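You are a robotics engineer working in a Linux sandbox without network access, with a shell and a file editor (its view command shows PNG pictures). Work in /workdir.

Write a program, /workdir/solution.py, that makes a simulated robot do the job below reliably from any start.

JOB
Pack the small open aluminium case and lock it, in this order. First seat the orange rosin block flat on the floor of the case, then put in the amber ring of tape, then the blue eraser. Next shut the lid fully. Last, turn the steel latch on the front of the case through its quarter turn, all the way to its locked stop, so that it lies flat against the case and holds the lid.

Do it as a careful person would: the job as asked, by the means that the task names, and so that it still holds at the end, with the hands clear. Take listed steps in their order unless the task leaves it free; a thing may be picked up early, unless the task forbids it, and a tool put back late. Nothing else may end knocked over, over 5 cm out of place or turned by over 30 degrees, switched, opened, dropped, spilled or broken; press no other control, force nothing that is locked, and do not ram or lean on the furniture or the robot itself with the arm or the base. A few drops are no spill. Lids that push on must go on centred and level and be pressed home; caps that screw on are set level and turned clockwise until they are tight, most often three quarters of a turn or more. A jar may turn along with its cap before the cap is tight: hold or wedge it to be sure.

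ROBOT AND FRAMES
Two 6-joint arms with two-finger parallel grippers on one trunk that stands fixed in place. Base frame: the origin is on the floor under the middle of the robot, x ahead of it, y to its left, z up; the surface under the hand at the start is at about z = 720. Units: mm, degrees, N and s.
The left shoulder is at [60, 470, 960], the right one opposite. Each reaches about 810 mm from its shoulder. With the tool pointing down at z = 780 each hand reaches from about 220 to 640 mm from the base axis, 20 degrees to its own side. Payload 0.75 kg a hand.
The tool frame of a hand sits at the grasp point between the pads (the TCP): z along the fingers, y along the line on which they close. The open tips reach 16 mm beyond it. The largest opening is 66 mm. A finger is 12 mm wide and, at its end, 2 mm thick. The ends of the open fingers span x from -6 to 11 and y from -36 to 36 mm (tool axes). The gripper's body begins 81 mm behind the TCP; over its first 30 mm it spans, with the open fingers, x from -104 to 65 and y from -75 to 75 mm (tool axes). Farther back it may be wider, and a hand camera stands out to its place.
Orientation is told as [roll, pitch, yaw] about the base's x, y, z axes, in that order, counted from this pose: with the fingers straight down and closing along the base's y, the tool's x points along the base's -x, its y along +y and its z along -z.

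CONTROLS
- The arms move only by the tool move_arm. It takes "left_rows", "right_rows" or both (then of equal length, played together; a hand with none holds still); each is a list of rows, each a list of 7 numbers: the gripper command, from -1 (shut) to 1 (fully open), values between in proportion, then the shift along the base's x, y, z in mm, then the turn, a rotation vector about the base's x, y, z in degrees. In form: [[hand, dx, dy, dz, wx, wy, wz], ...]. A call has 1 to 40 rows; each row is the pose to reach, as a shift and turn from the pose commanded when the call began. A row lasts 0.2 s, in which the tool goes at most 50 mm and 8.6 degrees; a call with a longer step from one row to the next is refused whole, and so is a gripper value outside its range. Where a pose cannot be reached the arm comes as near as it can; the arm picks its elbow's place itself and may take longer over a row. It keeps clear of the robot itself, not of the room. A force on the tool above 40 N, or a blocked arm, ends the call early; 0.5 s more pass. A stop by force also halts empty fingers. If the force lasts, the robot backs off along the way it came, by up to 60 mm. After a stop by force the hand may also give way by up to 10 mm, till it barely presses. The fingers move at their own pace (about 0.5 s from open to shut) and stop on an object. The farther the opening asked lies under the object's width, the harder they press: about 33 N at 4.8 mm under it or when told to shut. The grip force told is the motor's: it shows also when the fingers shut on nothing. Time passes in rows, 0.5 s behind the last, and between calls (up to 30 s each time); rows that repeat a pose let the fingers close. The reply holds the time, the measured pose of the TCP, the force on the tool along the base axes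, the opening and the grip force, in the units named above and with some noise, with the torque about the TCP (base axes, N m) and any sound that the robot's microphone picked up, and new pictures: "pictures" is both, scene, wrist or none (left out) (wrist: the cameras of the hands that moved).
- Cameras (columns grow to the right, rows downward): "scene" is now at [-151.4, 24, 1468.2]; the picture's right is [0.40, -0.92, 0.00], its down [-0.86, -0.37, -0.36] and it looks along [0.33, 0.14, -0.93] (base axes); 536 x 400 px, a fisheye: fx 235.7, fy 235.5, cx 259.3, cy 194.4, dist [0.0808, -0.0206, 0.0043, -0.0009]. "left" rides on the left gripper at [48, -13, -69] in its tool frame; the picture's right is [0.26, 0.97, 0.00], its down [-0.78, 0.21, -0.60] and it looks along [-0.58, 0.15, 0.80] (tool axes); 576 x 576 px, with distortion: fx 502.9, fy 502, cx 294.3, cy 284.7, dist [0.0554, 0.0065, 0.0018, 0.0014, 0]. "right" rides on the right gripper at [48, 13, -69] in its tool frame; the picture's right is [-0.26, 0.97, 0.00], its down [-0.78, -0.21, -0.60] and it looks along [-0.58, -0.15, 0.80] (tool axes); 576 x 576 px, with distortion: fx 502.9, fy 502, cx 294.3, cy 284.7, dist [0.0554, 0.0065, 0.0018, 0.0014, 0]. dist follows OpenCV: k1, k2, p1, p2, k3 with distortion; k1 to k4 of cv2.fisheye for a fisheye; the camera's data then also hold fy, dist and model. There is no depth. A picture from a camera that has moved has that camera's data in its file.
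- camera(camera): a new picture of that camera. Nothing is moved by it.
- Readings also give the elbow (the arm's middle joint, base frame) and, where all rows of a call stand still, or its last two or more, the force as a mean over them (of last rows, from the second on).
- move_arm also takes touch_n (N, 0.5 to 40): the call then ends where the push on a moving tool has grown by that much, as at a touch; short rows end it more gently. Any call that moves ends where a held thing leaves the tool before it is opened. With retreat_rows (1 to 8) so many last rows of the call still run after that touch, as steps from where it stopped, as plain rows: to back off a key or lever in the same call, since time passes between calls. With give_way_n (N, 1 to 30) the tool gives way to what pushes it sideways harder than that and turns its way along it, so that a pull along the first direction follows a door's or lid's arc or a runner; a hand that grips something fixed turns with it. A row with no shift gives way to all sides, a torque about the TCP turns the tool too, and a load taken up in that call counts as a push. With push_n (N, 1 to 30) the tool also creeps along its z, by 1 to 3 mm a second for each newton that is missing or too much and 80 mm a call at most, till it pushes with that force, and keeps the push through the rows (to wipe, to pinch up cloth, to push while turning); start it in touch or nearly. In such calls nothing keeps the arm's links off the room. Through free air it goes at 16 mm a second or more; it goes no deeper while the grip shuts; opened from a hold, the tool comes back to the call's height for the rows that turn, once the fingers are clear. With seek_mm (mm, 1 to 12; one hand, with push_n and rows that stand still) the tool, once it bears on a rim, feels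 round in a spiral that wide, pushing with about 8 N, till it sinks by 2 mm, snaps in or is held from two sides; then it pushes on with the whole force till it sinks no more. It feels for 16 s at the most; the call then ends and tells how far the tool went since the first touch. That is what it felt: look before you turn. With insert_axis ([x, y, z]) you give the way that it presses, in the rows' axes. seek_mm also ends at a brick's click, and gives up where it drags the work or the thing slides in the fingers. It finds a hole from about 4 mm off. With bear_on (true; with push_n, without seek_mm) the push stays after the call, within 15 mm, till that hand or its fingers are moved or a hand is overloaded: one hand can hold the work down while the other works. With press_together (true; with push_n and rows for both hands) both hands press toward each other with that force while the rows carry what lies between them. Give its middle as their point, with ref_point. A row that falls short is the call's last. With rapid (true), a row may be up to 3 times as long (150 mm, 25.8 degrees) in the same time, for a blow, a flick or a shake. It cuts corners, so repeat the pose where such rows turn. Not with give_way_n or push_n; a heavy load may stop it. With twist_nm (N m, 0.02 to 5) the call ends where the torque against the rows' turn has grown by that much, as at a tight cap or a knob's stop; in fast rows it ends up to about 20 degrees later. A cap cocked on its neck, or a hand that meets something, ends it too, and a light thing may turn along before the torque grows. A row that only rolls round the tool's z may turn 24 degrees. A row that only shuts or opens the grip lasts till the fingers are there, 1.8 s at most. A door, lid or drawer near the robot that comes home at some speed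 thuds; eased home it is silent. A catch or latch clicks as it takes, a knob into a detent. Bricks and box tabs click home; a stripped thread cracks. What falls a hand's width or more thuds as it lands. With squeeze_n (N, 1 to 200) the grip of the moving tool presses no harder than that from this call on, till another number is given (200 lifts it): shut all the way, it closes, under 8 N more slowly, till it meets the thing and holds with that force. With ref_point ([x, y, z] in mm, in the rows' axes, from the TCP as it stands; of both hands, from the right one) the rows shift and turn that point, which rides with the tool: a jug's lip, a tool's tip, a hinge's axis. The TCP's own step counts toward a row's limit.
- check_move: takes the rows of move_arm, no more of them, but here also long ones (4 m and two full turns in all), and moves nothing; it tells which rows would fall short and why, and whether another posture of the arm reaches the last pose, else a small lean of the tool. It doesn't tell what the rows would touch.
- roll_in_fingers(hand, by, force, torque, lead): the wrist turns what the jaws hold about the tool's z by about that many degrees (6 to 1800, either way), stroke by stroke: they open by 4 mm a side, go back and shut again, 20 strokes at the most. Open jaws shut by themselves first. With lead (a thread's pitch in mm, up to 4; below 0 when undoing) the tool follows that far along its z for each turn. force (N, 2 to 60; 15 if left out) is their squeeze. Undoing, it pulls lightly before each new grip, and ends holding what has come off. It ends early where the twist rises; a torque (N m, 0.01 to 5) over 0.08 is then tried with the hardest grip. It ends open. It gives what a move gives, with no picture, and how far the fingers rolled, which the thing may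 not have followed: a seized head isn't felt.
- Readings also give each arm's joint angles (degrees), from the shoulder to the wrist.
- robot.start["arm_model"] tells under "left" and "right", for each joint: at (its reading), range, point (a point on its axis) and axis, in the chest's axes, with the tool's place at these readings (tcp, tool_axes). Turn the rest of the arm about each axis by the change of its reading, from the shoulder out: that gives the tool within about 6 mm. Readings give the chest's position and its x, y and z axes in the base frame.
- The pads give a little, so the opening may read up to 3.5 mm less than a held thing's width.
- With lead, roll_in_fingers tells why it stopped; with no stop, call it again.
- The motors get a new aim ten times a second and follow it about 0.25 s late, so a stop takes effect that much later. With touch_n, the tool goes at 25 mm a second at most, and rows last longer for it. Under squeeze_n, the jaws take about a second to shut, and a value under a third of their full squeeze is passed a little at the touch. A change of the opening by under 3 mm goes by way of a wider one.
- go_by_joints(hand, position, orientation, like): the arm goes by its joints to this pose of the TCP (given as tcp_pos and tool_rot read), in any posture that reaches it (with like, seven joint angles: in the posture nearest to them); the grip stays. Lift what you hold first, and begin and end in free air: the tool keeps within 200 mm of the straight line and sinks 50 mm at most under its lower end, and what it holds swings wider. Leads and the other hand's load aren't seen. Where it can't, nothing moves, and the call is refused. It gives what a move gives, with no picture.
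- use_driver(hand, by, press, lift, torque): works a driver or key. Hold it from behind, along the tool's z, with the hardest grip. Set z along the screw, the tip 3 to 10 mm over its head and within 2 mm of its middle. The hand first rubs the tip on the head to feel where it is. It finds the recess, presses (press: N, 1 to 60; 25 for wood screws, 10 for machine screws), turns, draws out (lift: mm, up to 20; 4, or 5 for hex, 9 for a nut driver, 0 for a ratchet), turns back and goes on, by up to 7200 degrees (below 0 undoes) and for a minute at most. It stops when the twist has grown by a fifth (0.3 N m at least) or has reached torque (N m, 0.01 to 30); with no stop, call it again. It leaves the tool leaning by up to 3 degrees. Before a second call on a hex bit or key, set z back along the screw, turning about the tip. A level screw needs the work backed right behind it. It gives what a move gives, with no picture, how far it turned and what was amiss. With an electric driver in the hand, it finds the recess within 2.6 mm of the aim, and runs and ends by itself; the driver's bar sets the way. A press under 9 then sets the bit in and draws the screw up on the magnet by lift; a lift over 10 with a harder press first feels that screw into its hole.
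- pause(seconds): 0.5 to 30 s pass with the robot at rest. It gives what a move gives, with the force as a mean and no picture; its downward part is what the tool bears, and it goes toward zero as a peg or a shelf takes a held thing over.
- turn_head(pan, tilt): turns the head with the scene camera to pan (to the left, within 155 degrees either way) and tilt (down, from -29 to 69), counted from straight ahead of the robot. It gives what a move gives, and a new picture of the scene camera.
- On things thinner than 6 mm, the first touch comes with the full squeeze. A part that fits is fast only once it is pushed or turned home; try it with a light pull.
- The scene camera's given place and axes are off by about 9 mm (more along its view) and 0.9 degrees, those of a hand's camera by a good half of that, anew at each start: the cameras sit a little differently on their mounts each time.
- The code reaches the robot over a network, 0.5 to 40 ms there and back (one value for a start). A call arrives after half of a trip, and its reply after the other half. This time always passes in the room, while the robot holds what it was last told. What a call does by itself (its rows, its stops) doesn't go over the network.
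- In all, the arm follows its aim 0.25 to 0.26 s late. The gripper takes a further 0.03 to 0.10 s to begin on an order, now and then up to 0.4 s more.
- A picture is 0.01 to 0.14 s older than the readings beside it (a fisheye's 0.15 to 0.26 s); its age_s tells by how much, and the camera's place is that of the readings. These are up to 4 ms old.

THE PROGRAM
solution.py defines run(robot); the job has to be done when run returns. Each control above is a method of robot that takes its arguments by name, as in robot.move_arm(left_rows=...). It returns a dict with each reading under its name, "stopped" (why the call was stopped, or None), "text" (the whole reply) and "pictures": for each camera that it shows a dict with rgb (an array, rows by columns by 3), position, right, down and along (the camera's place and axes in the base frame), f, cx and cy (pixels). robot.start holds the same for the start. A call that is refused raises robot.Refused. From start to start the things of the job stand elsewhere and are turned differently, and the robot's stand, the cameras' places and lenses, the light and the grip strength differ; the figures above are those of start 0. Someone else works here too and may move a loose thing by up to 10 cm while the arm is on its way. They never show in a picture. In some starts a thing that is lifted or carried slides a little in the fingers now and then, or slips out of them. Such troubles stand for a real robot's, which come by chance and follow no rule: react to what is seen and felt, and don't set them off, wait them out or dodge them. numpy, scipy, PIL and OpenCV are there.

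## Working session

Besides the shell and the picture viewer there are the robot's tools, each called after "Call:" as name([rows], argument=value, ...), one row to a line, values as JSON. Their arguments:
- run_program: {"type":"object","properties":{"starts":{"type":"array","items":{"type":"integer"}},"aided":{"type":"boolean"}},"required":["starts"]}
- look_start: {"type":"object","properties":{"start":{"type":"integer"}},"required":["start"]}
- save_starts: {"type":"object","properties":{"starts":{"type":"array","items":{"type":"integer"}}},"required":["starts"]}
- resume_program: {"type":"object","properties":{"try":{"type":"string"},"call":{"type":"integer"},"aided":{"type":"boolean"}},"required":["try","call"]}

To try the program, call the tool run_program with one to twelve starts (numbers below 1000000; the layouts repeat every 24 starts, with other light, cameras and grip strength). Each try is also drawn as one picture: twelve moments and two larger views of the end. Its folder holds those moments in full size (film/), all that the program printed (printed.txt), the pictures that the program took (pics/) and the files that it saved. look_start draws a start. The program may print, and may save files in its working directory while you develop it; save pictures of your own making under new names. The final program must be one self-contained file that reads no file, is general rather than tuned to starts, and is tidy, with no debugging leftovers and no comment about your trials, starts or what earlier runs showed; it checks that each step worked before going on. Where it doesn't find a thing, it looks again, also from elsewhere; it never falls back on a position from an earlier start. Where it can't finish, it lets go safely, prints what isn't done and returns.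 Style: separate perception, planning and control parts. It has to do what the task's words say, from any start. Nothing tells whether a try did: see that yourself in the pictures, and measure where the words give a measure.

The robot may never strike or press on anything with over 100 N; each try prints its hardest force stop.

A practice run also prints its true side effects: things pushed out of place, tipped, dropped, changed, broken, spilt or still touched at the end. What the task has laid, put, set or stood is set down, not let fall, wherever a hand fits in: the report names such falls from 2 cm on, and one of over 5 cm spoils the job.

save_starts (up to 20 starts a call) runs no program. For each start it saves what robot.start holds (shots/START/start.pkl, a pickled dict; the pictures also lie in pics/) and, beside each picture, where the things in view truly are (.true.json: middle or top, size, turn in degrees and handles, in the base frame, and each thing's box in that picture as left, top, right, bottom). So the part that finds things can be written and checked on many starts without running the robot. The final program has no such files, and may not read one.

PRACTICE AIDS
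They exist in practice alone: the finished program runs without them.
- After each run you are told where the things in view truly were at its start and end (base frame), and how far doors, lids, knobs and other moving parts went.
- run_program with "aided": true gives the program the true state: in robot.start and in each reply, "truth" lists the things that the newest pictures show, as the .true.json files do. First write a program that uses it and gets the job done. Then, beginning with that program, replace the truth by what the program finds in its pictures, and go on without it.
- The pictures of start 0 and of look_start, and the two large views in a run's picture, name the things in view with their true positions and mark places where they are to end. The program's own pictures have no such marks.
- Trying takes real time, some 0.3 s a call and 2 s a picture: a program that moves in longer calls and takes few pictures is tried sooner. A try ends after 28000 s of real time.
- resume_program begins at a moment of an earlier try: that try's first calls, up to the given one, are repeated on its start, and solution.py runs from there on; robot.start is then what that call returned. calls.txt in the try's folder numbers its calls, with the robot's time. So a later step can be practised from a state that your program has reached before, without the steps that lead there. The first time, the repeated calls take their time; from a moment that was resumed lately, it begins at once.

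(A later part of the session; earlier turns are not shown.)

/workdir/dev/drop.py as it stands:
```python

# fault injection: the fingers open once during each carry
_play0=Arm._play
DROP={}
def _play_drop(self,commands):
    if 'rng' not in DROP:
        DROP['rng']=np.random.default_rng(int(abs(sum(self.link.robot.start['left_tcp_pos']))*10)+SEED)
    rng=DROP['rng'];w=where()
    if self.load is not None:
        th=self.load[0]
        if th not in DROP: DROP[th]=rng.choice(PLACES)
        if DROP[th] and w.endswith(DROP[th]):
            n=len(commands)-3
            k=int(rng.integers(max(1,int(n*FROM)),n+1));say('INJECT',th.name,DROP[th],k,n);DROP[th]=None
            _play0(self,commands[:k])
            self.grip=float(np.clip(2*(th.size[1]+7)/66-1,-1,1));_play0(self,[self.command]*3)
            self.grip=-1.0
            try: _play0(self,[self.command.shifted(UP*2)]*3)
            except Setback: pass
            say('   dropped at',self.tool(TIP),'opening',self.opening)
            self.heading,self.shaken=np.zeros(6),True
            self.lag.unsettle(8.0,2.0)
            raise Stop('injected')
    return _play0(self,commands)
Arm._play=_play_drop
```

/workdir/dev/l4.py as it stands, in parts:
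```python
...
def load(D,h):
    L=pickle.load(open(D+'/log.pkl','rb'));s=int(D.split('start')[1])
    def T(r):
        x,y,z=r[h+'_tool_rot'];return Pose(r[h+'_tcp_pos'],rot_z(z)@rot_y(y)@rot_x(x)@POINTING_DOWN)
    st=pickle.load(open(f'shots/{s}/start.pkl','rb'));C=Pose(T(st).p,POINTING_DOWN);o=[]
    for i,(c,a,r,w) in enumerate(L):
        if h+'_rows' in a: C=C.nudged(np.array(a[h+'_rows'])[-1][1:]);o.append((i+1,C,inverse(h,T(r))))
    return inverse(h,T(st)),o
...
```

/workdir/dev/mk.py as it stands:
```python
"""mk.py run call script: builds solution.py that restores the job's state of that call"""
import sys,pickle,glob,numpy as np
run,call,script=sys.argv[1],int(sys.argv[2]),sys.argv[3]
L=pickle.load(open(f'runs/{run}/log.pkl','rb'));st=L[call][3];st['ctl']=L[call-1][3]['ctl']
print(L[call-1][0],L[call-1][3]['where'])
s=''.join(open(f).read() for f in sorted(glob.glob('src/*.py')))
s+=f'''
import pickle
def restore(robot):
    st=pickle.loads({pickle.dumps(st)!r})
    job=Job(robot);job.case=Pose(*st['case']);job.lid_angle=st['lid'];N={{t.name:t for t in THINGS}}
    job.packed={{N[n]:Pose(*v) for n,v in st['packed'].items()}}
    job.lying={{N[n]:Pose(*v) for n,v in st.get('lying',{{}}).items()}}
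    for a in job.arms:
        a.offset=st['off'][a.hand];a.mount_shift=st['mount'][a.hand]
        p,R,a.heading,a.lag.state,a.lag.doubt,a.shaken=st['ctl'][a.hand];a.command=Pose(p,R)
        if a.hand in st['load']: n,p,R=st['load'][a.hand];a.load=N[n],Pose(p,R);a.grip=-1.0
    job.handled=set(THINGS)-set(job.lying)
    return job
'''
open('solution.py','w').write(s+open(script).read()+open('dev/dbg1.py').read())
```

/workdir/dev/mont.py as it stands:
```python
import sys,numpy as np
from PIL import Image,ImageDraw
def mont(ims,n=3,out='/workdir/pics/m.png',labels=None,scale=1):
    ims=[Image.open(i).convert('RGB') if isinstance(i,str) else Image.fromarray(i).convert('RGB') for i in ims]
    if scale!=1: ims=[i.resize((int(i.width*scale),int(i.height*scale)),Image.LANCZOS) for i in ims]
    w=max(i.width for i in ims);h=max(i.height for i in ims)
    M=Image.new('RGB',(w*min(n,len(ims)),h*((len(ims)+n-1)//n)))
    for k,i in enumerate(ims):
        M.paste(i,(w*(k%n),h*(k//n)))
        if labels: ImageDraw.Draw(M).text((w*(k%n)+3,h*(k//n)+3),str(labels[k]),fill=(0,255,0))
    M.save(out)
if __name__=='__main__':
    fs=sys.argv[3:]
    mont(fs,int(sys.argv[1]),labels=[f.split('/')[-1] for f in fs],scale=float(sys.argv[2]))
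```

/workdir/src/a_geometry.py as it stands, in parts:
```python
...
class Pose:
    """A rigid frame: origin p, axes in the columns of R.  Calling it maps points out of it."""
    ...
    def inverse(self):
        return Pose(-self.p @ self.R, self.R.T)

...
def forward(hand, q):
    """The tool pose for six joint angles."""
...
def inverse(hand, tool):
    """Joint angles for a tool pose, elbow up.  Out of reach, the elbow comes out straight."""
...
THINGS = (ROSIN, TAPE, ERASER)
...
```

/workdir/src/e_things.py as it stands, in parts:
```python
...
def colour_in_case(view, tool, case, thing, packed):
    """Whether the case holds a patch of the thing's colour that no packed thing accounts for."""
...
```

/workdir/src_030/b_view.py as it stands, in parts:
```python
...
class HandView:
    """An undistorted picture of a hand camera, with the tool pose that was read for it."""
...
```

```bash
cd /workdir && cat src/k_plan.py; cat dev/sm.py dev/tr.sh dev/last.py
```

```text
# ======================================================================================
# Planning
# ======================================================================================

JOINT_LOW = np.array([-120.0, -60.0, 32.0, -168.0, 18.0, -168.0])
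JOINT_HIGH = np.array([120.0, 68.5, 160.0, 168.0, 122.0, 168.0])
STRETCHED = 60.0  # below this elbow angle, joint friction reads as a large force
PLATFORM = Box(Pose(), (-400, -700, 770), (177, 700, 858))  # what the arms stand on
HAND_BODY = np.concatenate([Box(Pose(), low, high).surface(14.0) for low, high in (
    ((-20, -78, -90), (25, 78, -65)),  # finger rail
    ((-104, -21, -130), (-57, 21, -93)),  # block on the back of the hand
    ((25, -24, -85), (65, 24, -63)),  # camera
    ((-34, -32, -225), (30, 32, -90)))])  # wrist
BODY_MARGIN = 4.0
ROOMY = 7.0  # more clearance than this gains nothing
GRIP_HEIGHT = {ROSIN: 5.5, ROSIN_ON_SIDE: 21.0, ROSIN_ON_END: 29.0, TAPE: 4.0, TAPE_ON_EDGE: 15.0,
               ERASER: 2.4, ERASER_ON_SIDE: 5.0}  # of the fingers' lowest point
ANY_GRIPS = [(lean, 0) for lean in (0, 10, 20, 30, 40, 47, -10, -20, -30)] + [(50, -6), (50, -10)]
SEAT_PLAY = {ROSIN: (7.0, 10.0), TAPE: (4.0, 5.0), ERASER: (3.0, 3.0)}


def between(a, b, share):
    return Pose(a.p + (b.p - a.p) * share, rot_vec(turn_of(b.R @ a.R.T) * share) @ a.R)


def straight_poses(poses, max_shift=12.0, max_turn=6.0):
    """Steps on straight lines from the first pose through the others."""
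    fine = []
    for a, b in zip(poses, poses[1:]):
        count = 1 + int(max(norm(b.beyond(a).reshape(2, 3)) / [max_shift, max_turn]))
        fine += [between(a, b, (i + 1) / count) for i in range(count)]
    return fine


def tool_axes(along, closing):
    """Tool axes whose fingers point along one direction and close nearest to another."""
    z = unit(along)
    y = unit(closing - z * np.dot(closing, z))
    return np.array([np.cross(y, z), y, z]).T


def raised(tool, tip_z):
    return tool.shifted(UP * max(0.0, tip_z - tool(TIP)[2]))


def top_side(thing, pose):
    return pose(thing.hull)[:, 2].max()


def underside(thing, pose):
    return pose(thing.hull)[:, 2].min()


@functools.lru_cache(maxsize=None)
def finger_points(opening):
    """Points along the fingers, so close together that no wall fits between them."""
    points = []
    for side in (1, -1):
        sections = finger_hull(side, opening).reshape(-1, 4, 3)
        sections = np.concatenate([sections, (sections[:, :2] + sections[:, 2:]) / 2], axis=1)
        for a, b in zip(sections, sections[1:]):
            points += list(np.linspace(a, b, 2 + int(norm(b - a).max() / CASE_WALL)))
    return np.concatenate(points)


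@functools.lru_cache(maxsize=None)
def thing_points(thing):
    return thing.hull[::3] if thing.bore else Box(Pose(), -thing.half, thing.half).surface(6.0)


def case_boxes(case, lid_angle, latch_angle=LATCH_OPEN):
    """The walls, corner posts, lid and latch; a part whose angle is None is left out."""
    (x, y), boxes = CASE_HALF, []
    for s in (1, -1):
        boxes += [Box(case, (s * x, -y, 0), (s * (x - CASE_WALL), y, CASE_RIM)),
                  Box(case, (-x, s * y, 0), (x, s * (y - CASE_WALL), CASE_RIM))]
        boxes += [Box(case, (s * x, t * y, 0), (s * (x - 11), t * (y - 11), CASE_RIM))
                  for t in (1, -1)]
    if lid_angle is not None:
        boxes.append(Box(case @ lid_frame(lid_angle), (-x - 4, -y, CASE_RIM),
                         (x, y, CASE_RIM + LID_THICKNESS + 8)))
    if latch_angle is not None:
        boxes.append(Box(case @ latch_frame(latch_angle), (-46, -10, 20), (-38, 10, 64)))
    return boxes


def whole_case(case):
    return Box(case, (*-CASE_HALF, 0), (*CASE_HALF, CASE_RIM))


def backdrop(case):
    """The part of the table behind the case, where other things stand."""
    return Box(Pose(case.p), (85, -900, 0), (600, 900, 900))


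def whole_hand(tool):
    return Box(tool, (-104, -78, -230), (65, 78, 16))


class Space:
    """Tells how much room a hand, and what it may hold, has among obstacles."""

    def __init__(self, obstacles, opening, load=None):
        self.obstacles = obstacles
        near = [finger_points(round(opening))]
        if load is not None:
            thing, in_hand = load
            near.append(in_hand(thing_points(thing)))
        self.points = np.concatenate([HAND_BODY] + near)
        self.margin = BODY_MARGIN * (np.arange(len(self.points)) < len(HAND_BODY))

    def clearances(self, tools):
        """The room at each pose, told up to 25 mm."""
        points = np.array([tool(self.points) for tool in tools])
        room = np.minimum(25.0, points[:, :len(HAND_BODY), 2].min(axis=1) - TABLE_Z - BODY_MARGIN)
        middle = points[len(points) // 2]
        spread = norm(points - middle).max(axis=0) + self.margin
        for box in self.obstacles:
            near = box.distance(middle) - spread < room.max()
            if near.any():
                room = np.minimum(room, (box.distance(points[:, near]) - self.margin[near]).min(1))
        return room

    def along(self, *tools):
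        return self.clearances([tools[0]] + straight_poses(tools, 6.0, 3.0)).min()


def reachable(arm, *tools):
    """Whether the arm can take these poses.  The robot keeps clear of its platform by its
    own readings, so both the true and the read pose have to."""
    for tool in tools:
        q = inverse(arm.hand, tool) - arm.offset
        if (q < JOINT_LOW).any() or (q > JOINT_HIGH).any():
            return False
        outline = np.concatenate([HAND_BODY, finger_points(round(FULL_OPENING))[::5]])
        if min(PLATFORM.distance(pose(outline)).min() for pose in (tool, forward(arm.hand, q))) < 4:
            return False
    return True


def stretch(arm, tool):
    """A cost for an elbow that is more stretched than is good."""
    return max(0.0, STRETCHED - (inverse(arm.hand, tool) - arm.offset)[2]) ** 1.5 / 12


def strain(arm, tool):
    """A cost for postures with a twisted wrist or a stretched elbow."""
    q = inverse(arm.hand, tool)
    return (abs(q[3]) + abs(q[5] - 45)) / 120 + stretch(arm, tool)


def plan_rise(tool, space):
    """How far a hand has to rise to be off the table and clear of the obstacles."""
    return next((z for z in range(0, 110, 10) if tool(TIP)[2] + z > TABLE_Z + 15
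                 and space.along(tool.shifted(z * UP)) > 3), 110)


def plan_route(arm, goal, space):
    """Joint waypoints to a pose: direct, or else over the things in between.  Only near its
    ends may the way be tight."""
    def lifted(tool, tip_z):
        return np.clip(inverse(arm.hand, raised(tool, tip_z)), JOINT_LOW + arm.offset,
                       JOINT_HIGH + arm.offset)

    routes = []
    for height in (None, 65, 100, 170, 230):
        vias = [] if height is None else [lifted(t, TABLE_Z + height) for t in (arm.tool, goal)]
        route = [arm.q] + vias + [inverse(arm.hand, goal)]
        tools = [forward(arm.hand, q) for a, b in zip(route, route[1:])
                 for q in np.linspace(a, b, 3 + int(np.abs(b - a).max() / 1.5))]
        room = space.clearances(tools)
        room = np.minimum(room, [PLATFORM.distance(t(space.points)).min() + 8 for t in tools])
        way = np.cumsum([0] + [norm(b.p - a.p) for a, b in zip(tools, tools[1:])])
        wanted = np.minimum(room[0] + 0.2 * way, room[-1] + 0.2 * (way[-1] - way)) - 1
        share = (room / np.clip(wanted, 1, 15)).min()
        if share >= 1:
            return route[1:]
        routes.append((share, route[1:]))
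    return best_first(routes)[0][1]


def plan_view(arm, target, attitudes, space):
    """A pose whose camera aims at a point, or None.  Of the attitudes, each (lean, yaw toward
    the other arm's side, distance), it has the first that works without stretching."""
    mount, tools = nominal_mount(arm.hand).shifted(arm.mount_shift), []
    through = unit(np.array([0.0, 0.0, 3.0]) - mount.p)
    for lean, yaw, distance in attitudes:
        R = leaning(lean, -SIDE[arm.hand] * yaw)
        tool = Pose(target - R @ (mount.p + distance * through), R)
        if reachable(arm, tool) and space.along(tool) > 15:
            tools.append(tool)
    return min(tools, key=lambda tool: stretch(arm, tool), default=None)


def lowest_finger_point(tool, opening):
    return min(tool(finger_hull(side, opening))[:, 2].min() for side in (1, -1))


def grasp_on(thing, lean, offset):
    """The tool's pose in the thing's frame, for a grip that is offset along the thing's x."""
    tool = tool_at([offset, 0, 0], leaning(lean))
    return tool.shifted(UP * (GRIP_HEIGHT[thing] - thing.half[2] - lowest_finger_point(tool, 0)))


def release_opening(thing):
    return thing.size[1] + (4.0 if thing is ERASER else 6.0)


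@dataclass
class Seat:
    """Where the middle of a thing's underside is to rest, in the case's frame, and how far
    from there it may be along x and y."""
    point: np.ndarray
    play: tuple


def plan_placing(arm, case, thing, in_hand, seat, least_room=1.5):
    """(score, tool pose) that sets a held thing on its seat, as level and as clear of the
    walls as the arm's reach allows; None if there is none."""
    space = Space(case_boxes(case, LID_OPEN, None), release_opening(thing), (thing, in_hand))
    side, best = SIDE[arm.hand], None
    grid = np.array(list(itertools.product(np.linspace(-1, 1, 5), np.linspace(-1, 1, 9), [0])))
    attitudes = []
    for roll, pitch, yaw in itertools.product((0, 4, 8, 11, 14), (0, -5, 5, -10, 10),
                                              (0, 7, 14, 22, 32, 45)):
        posed = Pose(R=rot_z(-side * yaw) @ rot_x(-side * roll) @ rot_y(pitch))
        posed = posed.shifted(seat.point - UP * underside(thing, posed))
        middle = case @ posed @ in_hand.inverse()
        cost = 0.012 * roll ** 2 + 0.03 * pitch ** 2 + 0.02 * yaw + stretch(arm, middle)
        attitudes.append((cost, middle))
    for cost, middle in sorted(attitudes, key=lambda attitude: attitude[0]):
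        if best is not None and ROOMY - cost <= best[0]:
            break
        if not reachable(arm, middle):
            continue
        tools = [middle.shifted(case.R @ shift) for shift in grid * (*seat.play, 0)]
        room = space.clearances(tools)
        scores = np.minimum(room, ROOMY) - cost - 1.5 * norm(grid)
        for i in np.argsort(-scores)[:8]:
            if (room[i] > least_room and (best is None or scores[i] > best[0])
                    and reachable(arm, tools[i], over_rim(tools[i], thing, in_hand))):
                best = scores[i], tools[i]
    return best


def plan_resting(arm, thing, in_hand, obstacles):
    """A tool pose that lays a held thing on a free spot of the table, where it is easy to take
    anew; None if there is none."""
    space, side = Space(obstacles, FULL_OPENING, (thing, in_hand)), SIDE[arm.hand]
    options = []
    for yaw, x, y in itertools.product((20, 200, 50, 230, -10, 170), (330, 280, 380),
                                       (210, 270, 150, 330)):
        posed = Pose([x, side * y, TABLE_Z + thing.half[2]], rot_z(-side * yaw))
        tool = posed @ in_hand.inverse()
        above = tool.shifted(30 * UP)
        if reachable(arm, above, tool):
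            options.append((min(15, round(space.along(above, tool))), tool))
    return next((tool for room, tool in best_first(options) if room > 3), None)


def over_rim(tool, thing, in_hand):
    return tool.shifted(UP * (TABLE_Z + CASE_RIM + 11 - underside(thing, tool @ in_hand)))


@dataclass
class Pick:
    """How a thing is taken: the way down, the way up, how the thing is held, its width between
    the fingers and their opening on the way down."""
    arm: object
    above: Pose
    grasp: Pose
    way_up: list
    in_hand: Pose
    width: float
    opening: float

    @property
    def near(self):
        return between(self.grasp, self.above, 0.33)

    def moved(self, change):
        return replace(self, above=change @ self.above, grasp=change @ self.grasp,
                       way_up=[change @ tool for tool in self.way_up])


def plan_way_up(arm, tool, loaded):
    """The poses that lift a thing, after drawing it out from under whatever overhangs it;
    None if there are none."""
    back = -unit(tool.R[:, 2] * [1, 1, 0])
    for slide in (0, 12, 24, -12, -24, 48, 72):
        way_up = [tool.shifted(slide * back + UP * z) for z in (2, 32)][slide == 0:]
        if (PLATFORM.distance(way_up[-1](loaded.points) + 50 * UP).min() > 4
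                and loaded.along(*way_up) > 3 and reachable(arm, *way_up)
                and loaded.along(tool, *way_up) > min(3.0, loaded.along(tool) - 2.5)):
            return way_up
    return None


def ways_to_take(arm, thing, pose, grasp, turns, obstacles):
    """(score, Pick) for each turn with which a grasp fits on the thing where it lies.
    Where the grasp is a little askew, the closing fingers turn the thing straight."""
    for turn in turns:
        tool = pose @ Pose(R=rot_z(turn)) @ grasp
        above = tool @ Pose([9, 0, -58])
        if not reachable(arm, tool, above):
            continue
        askew = 0 if thing.bore else abs(wrap(turn, 180))
        width = thing.size[1] if askew < 20 else np.ptp(tool.local(pose(thing.hull))[:, 1])
        room, opening = max((min(Space(obstacles, opening).along(above, tool),
                                 (opening - width) / 2, ROOMY), opening)
                            for opening in np.minimum(width + np.array([18, 11, 7]), FULL_OPENING))
        if room < 1.5 or Space(obstacles, FULL_OPENING).along(above) < 5:
            continue
        way_up = plan_way_up(arm, tool, Space(obstacles, width, (thing, grasp.inverse())))
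        if way_up is not None:
            cost = 0.25 * min(askew, 100 - askew) + 0.03 * norm((way_up[0].p - tool.p)[:2])
            yield (room - strain(arm, tool) - cost,
                   Pick(arm, above, tool, way_up, grasp.inverse(), width, opening))


def plan_pick(arms, case, thing, pose, obstacles, seat=None):
    """The best Pick whose grip also serves to set the thing on a seat, or without a seat the
    best with any grip; None if there is none."""
    grips, turns = ANY_GRIPS, [*range(0, 360, 15), 180 - pose.yaw]  # the last faces the platform
    if seat:
        grips = list(itertools.product((20, 15, 26, 32, 9), (0,) if thing.bore else (0, 6, -6)))
    if seat and not thing.bore:
        turns = [end + askew for end in (0, 180) for askew in (0, -7, 7, -14, 14)]
    best = (-np.inf, None)
    for arm, (lean, offset) in itertools.product(arms, grips):
        grasp = grasp_on(thing, lean, offset)
        picks = best_first(ways_to_take(arm, thing, pose, grasp, turns, obstacles))
        cost = 0.1 * abs(offset) + 0.02 * abs(lean) + norm(arm.tool.p - pose.p) / 200
        if picks and picks[0][0] + ROOMY - cost > best[0]:
            placing = plan_placing(arm, case, thing, grasp.inverse(), seat) if seat else (ROOMY,)
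            if placing is not None and picks[0][0] + placing[0] - cost > best[0]:
                best = picks[0][0] + placing[0] - cost, picks[0][1]
    return best[1]


def plan_tipping(arms, shape, pose, obstacles):
    """The arm and the tool poses with which its shut fingers tip over a thing that stands on
    a narrow side; None if there is no room for that."""
    (x, y, z), space, options = shape.half, Space(obstacles, 0), []
    for arm, side, lean, yaw in itertools.product(arms, (1, -1), (0, 20, 40), range(0, 360, 45)):
        fallen = Box(pose, (-x, 0, -z), (x, side * (y + 2 * z), z)).surface(CASE_WALL)
        tips = [(0, -side * (y + 16), z + 25), (0, -side * (y + 16), 0.4 * z),
                (0, side * 2 * y, 0.4 * z)]
        tools = [tool_at(pose(tip), leaning(lean, yaw)) for tip in tips]
        if reachable(arm, *tools) and min(box.distance(fallen).min() for box in obstacles) > 2:
            room = min(space.along(*tools), ROOMY)
            if room > 2:
                options.append((room - 0.1 * lean - strain(arm, tools[-1]), arm, tools))
    return best_first(options)[0][1:] if options else None


FORK_OPENING = 54.0


def plan_lid_swing(hand, case, angle):
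    """Tool poses that fork the lid's side between the open fingers, lead it down around its
    hinge and draw the lower finger out from under it."""
    s = SIDE[hand]

    def fork(at_angle, outside):
        lid = case @ lid_frame(at_angle)
        R = tool_axes(case.R @ [0.1, -0.9 * s, -0.42], -s * lid.R[:, 2])
        lower_tip = lid([-24.0, s * (CASE_HALF[1] - 14 + outside), CASE_RIM - 7])
        return tool_at(lower_tip - s * R[:, 1] * FORK_OPENING / 2, R)

    swing = [fork(a, 0) for a in np.linspace(angle, 15, 2 + int(angle / 8))]
    return [fork(angle, 50), *swing, fork(15, 55).shifted(8 * UP)]


def plan_lid_press(hand, case, angle):
    """Tool poses with which the shut fingers press a lid that stands ajar home."""
    spot = np.array([-31.0, 38.0 * SIDE[hand], CASE_RIM + LID_THICKNESS])
    R = case.R @ leaning(25, -40 * SIDE[hand])
    return [tool_at(case(tip), R) for tip in (lid_frame(angle)(spot + 30 * UP),
                                              lid_frame(angle)(spot), spot - 2 * UP)]


def plan_latch(arm, case, obstacles):
    """Tool poses with which the shut fingers get under the latch and sweep it up against
    the case; None if the arm has no room for it."""
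    tips = [(x, 0, z) for x, z in ((-100, 70), (-96, 10), (-83, 9), (-76, 21), (-70, 32),
                                   (-62, 41), (-54, 46))]
    space, options = Space(obstacles, 0), []
    for lean, yaw in itertools.product((48, 44, 40, 35, 30), range(-45, 46, 15)):
        R = case.R @ leaning(lean, -SIDE[arm.hand] * yaw)
        tools = [tool_at(case(tip), R) for tip in tips]
        if reachable(arm, *tools) and space.along(*tools[:-1]) > 2:
            options.append((0.5 * lean - 0.2 * abs(yaw) - strain(arm, tools[-1]), tools))
    return best_first(options)[0][1] if options else None
import sys,re,glob,numpy as np
for d in sorted(sum((glob.glob(f'runs/{a}*') for a in sys.argv[1:]),[]),key=lambda x:(x[5:8],int(re.findall(r'start(\d+)',x)[0]))):
    L=open(d+'/trace.txt').read().split('\n');t='\n'.join(L)
    f=lambda p:re.findall(p,t)
    def ms(key):
        m=[np.array(l.split('miss [')[1].split(']')[0].split(),float) for l in L if re.search(key,l) and 'miss [' in l]
        return np.array(m) if m else np.zeros((1,3))
    held=[l for l in L if 'find_held' in l]
    hs=[float(l.split()[1]) for l in held];hv=[np.array(re.sub(r'[\[\]]',' ',l).split()[2:],float) for l in held]
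    ins=[];cur=None
    for l in L:
        if 'let_go' in l: cur=[];ins.append(cur)
        elif re.search('close_in|shut_lid',l): cur=None
        elif cur is not None and 'PIC' in l: cur.append(0)
        elif cur and re.search('find_in_case',l): cur[-1]=max(cur[-1],int(100*float(re.search(r' (\d\.\d\d)',l)[1])))
    print(d[5:].replace('start',''),'mnt',*[x[2:] for x in f(r'mount .*\] (\S+)')],'| case',min(f(r'fit_case (\S+)'),default='')[2:],'cal',max(np.array(f(r'calibrate .*\[(.*)\]')[-1].split(),float)),
      '| held',min(hs,default=0),*(np.abs(hv).max(0)[[0,2,4]] if hv else []),'| take %.1f low %.1f'%(np.abs(ms(r' take to')[:,:2]).max(),np.abs(ms('lower to')[:,:2]).max()),'| in',*['/'.join(map(str,x)) for x in ins],
      '| latch',*f(r'measure_latch (\S+)'),''.join(x[0] for x in f(r'heard: (\w+)')),'| rosin',f(r'rosin=\S+,(\d+) y\S+ (t\d+)')[-1],'case',*['%s,%s,%d'%(a,b,int(c)+90) for a,b,c in f(r'case=(\S+),(\S+),\d+ y(\S+)')])
    for l in L:
        if re.search('SETBACK|Error',l): print('     ',l[:170])
    F=[(int(m[2]),int(m[1]),l.split()[0]) for l in L for m in [re.search(r' q(\d+) F(\d+)',l)] if m]
    print('      Fmax',sorted(F)[::-1][:3],'qmin',min(F,key=lambda x:x[1]))
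    print('      last seen',*['%s %s'%(n,(f(n+r'=([^;]+);') or ['-'])[-1]) for n in('rosin','tape','eraser')],sep=' | ')
# tr.sh run from to
awk -v a=$2 -v b=$3 '/^[0-9]/{n=$1} n>=a&&n<=b' runs/$1/trace.txt | sed -E 's/\(the readings are.*//; s/the force on the tool passed its limit/FORCE/; s/ +/ /g; s/\[ /[/g; s/([0-9]{3})\.[0-9]?/\1/g' | grep -v "find_on_table .* 0\.[45]" | cut -c1-150
import sys,glob;sys.path.insert(0,'/workdir/dev')
from mont import mont
from PIL import Image
k=int(sys.argv[2]);ims=[];lab=[]
for r in sorted(glob.glob(f'runs/{sys.argv[1]}_*')):
    f=sorted(glob.glob(r+'/pics/*.png'))[-k];ims.append(__import__('numpy').array(Image.open(f).convert('RGB').crop((130,110,450,400))));lab.append(r[14:]+' '+f.split('/')[-1])
mont(ims,4,'/tmp/a.png',lab)
```

```bash
cd /workdir && cat dev/common.py | head -40; cat > dev/v1.py <<'E'
import glob,pickle,sys,time
exec(''.join(open(f).read() for f in sorted(glob.glob('src/*.py'))))
np.set_printoptions(precision=1,suppress=True)
run=sys.argv[1];L=pickle.load(open(f'runs/{run}/log.pkl','rb'));N={t.name:t for t in THINGS}
for c in range(int(sys.argv[2]),int(sys.argv[3])+1):
    ctl,a,r,st=L[c-1]
    if ctl!='camera': continue
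    h=a['camera'];v=HandView(h,r['pictures'][h],r[h+'_width'],st['mount'][h]);tool=forward(h,inverse(h,v.tool)+st['off'][h]);case=Pose(*st['case'])
    packed={N[n]:Pose(*x) for n,x in st['packed'].items()}
    print(c,st['where'],list(st['packed']),[colour_in_case(v,tool,case,t,{k:p for k,p in packed.items() if k is not t}) for t in THINGS])
E
python3 dev/v1.py 031_start2029 60 115
```

```text
import sys,glob,pickle,json; sys.path.insert(0,'/workdir/dev')
from mont import mont; from zoom import zoom
exec(''.join(open(f).read() for f in sorted(glob.glob('/workdir/src/*.py'))))
np.set_printoptions(precision=2,suppress=True,linewidth=170)
def dots(im,pts,c=(0,255,0),r=1):
    for p in np.reshape(pts,(-1,2)): cv2.circle(im,(int(round(p[0]*8)),int(round(p[1]*8))),int(r*8),c,-1,cv2.LINE_AA,3)
    return im
NM={'parts case lid':'lid','parts case latch':'latch','aluminium parts case':'case','rosin block':'rosin','amber tape roll':'tape','blue eraser':'eraser','parts case handle':'handle'}
def views_of(run,key=''):
    """yields (index, where, view, tool, state, truth so far) for the pictures of a run"""
    T={}
    for i,(c,a,r,st) in enumerate(pickle.load(open(run+'/log.pkl','rb'))):
        T.update({NM[t['name']]:t for t in r['truth'] if t['name'] in NM})
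        if c=='camera' and a['camera']!='scene' and key in st['where']:
            h=a['camera'];v=HandView(h,r['pictures'][h],r[h+'_width'],st['mount'][h])
            yield i+1,st['where'],v,forward(h,inverse(h,v.tool)+st['off'][h]),st,dict(T)
def true_case(T): c=T['case'];return Pose([*c['centre'][:2],720],rot_z(c['yaw']+90))
def rectify(v,pose,origin,u,w,nu,nw,k=6):
    g=np.array(origin)+np.arange(nu*k)[None,:,None]/k*np.array(u)+np.arange(nw*k)[:,None,None]/k*np.array(w)
    im=np.ascontiguousarray(sample(v.rgb,v.project(pose(g))).astype(np.uint8))
    for a in range(0,nu,10): cv2.line(im,(a*k,0),(a*k,8),(0,255,0));cv2.putText(im,'%d'%(np.dot(origin,np.abs(u))+a*sum(u)),(a*k-10,20),0,.38,(0,255,0))
    for a in range(0,nw,10): cv2.line(im,(0,a*k),(8,a*k),(0,255,0));cv2.putText(im,'%d'%(np.dot(origin,np.abs(w))+a*sum(w)),(10,a*k+4),0,.38,(0,255,0))
    return im
def job_at(run,k):
    """the Job as it stood before call k"""
    import types
    L=pickle.load(open(f'/workdir/runs/{run}/log.pkl','rb'));st=L[k-1][3];N={t.name:t for t in THINGS}
    job=Job(types.SimpleNamespace(start=L[k-2][2]));job.case=Pose(*st['case']);job.lid_angle=st['lid']
    job.packed={N[n]:Pose(*v) for n,v in st['packed'].items()};job.lying={N[n]:Pose(*v) for n,v in st['lying'].items()}
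    for a in job.arms:
        a.offset=st['off'][a.hand];a.mount_shift=st['mount'][a.hand]
        if a.hand in st['load']: n,p,R=st['load'][a.hand];a.load=N[n],Pose(p,R)
    return job,LTraceback (most recent call last):
  File "/workdir/dev/v1.py", line 4, in <module>
    run=sys.argv[1];L=pickle.load(open(f'runs/{run}/log.pkl','rb'));N={t.name:t for t in THINGS}
                                  ~~~~^^^^^^^^^^^^^^^^^^^^^^^^^^^^
FileNotFoundError: [Errno 2] No such file or directory: 'runs/031_start2029/log.pkl'
```

```bash
cd /workdir && ls runs/031_start2029 runs/032*; python3 dev/mont.py 4 0.6 runs/031_start2029/pics/{103_left,106_left,109_right,112_right}.png; python3 - <<'E'
import cv2,numpy as np
for f in ['103_left','106_left','109_right','112_right']:
    im=cv2.imread(f'/workdir/runs/031_start2029/pics/{f}.png')[...,::-1].astype(np.float32)
    log=np.log(cv2.GaussianBlur(im,(0,0),.9)+12);w=log[...,0]-log[...,2]
    print(f,(w>1.5).sum(),(w<-.55).sum())
E
python3 dev/v1.py 032_start2029 20 115
```

```text
runs/031_start2029:
calls.txt
film
film.png
pics
printed.txt
solution.py

runs/032_start2029:
calls.txt
film
film.png
log.pkl
mov.pkl
pics
printed.txt
solution.py
trace.txt
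103_left 1408 435
106_left 2780 19062
109_right 1621 5585
112_right 837 5509
21 calibrate_arms [] [np.False_, np.False_, np.False_]
24 survey/scan [] [np.False_, np.False_, np.False_]
27 survey/scan [] [np.False_, np.False_, np.False_]
30 survey/scan [] [np.False_, np.False_, np.False_]
33 close_in/aim_afresh [] [np.False_, np.False_, np.False_]
36 close_in/aim_afresh [] [np.False_, np.False_, np.False_]
41 set_in_case/bring_over_seat/check_load [] [np.False_, np.False_, np.False_]
44 set_in_case/bring_over_seat/check_load [] [np.True_, np.True_, np.False_]
53 locate/view_case [] [np.True_, np.True_, np.False_]
55 close_in/aim_afresh ['rosin block'] [np.False_, np.False_, np.False_]
58 close_in/aim_afresh ['rosin block'] [np.False_, np.False_, np.False_]
63 set_in_case/bring_over_seat/check_load ['rosin block'] [np.False_, np.False_, np.False_]
66 set_in_case/bring_over_seat/check_load ['rosin block'] [np.True_, np.True_, np.False_]
75 locate/view_case ['rosin block'] [np.True_, np.False_, np.False_]
78 close_in/aim_afresh ['rosin block', 'ring of tape'] [np.False_, np.False_, np.False_]
81 close_in/aim_afresh ['rosin block', 'ring of tape'] [np.False_, np.False_, np.False_]
86 set_in_case/bring_over_seat/check_load ['rosin block', 'ring of tape'] [np.False_, np.False_, np.False_]
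89 set_in_case/bring_over_seat/check_load ['rosin block', 'ring of tape'] [np.False_, np.False_, np.True_]
97 locate/view_case ['rosin block', 'ring of tape'] [np.False_, np.False_, np.True_]
107 shut_lid/inspect_front/view_case ['rosin block', 'ring of tape', 'eraser'] [np.False_, np.False_, np.False_]
```

View /workdir/pics/m.png

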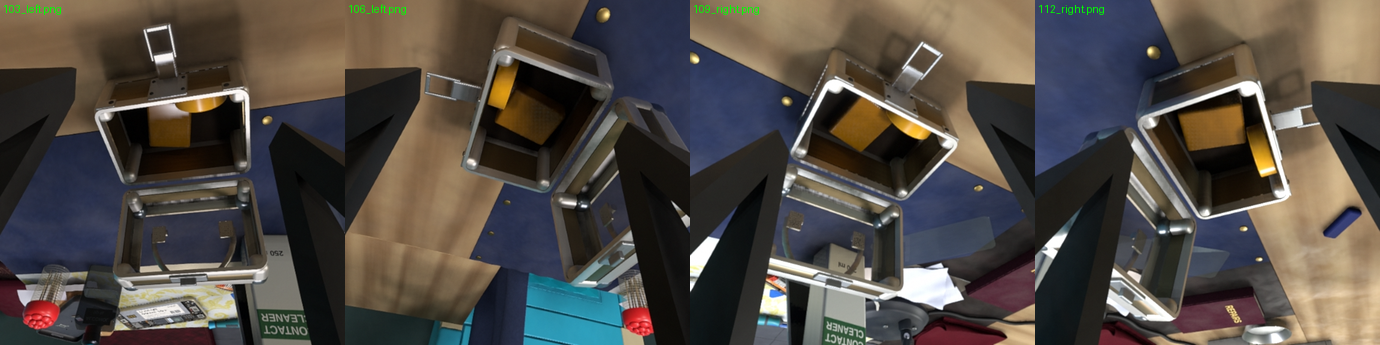

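```bash
cd /workdir && sed -i 's/job.handled=set(THINGS)-set(job.lying)/job.handled={{t.name for t in THINGS if t not in job.lying}}/' dev/mk.py && (cat src/*.py dev/dbg1.py; echo "SEED=1;PLACES=['bring_over_seat/travel/go','bring_over_seat/travel/go',''];FROM=0.6"; cat dev/drop.py) > solution.py && python3 -c "import ast;ast.parse(open('solution.py').read())"
```

```text
(no output)
```

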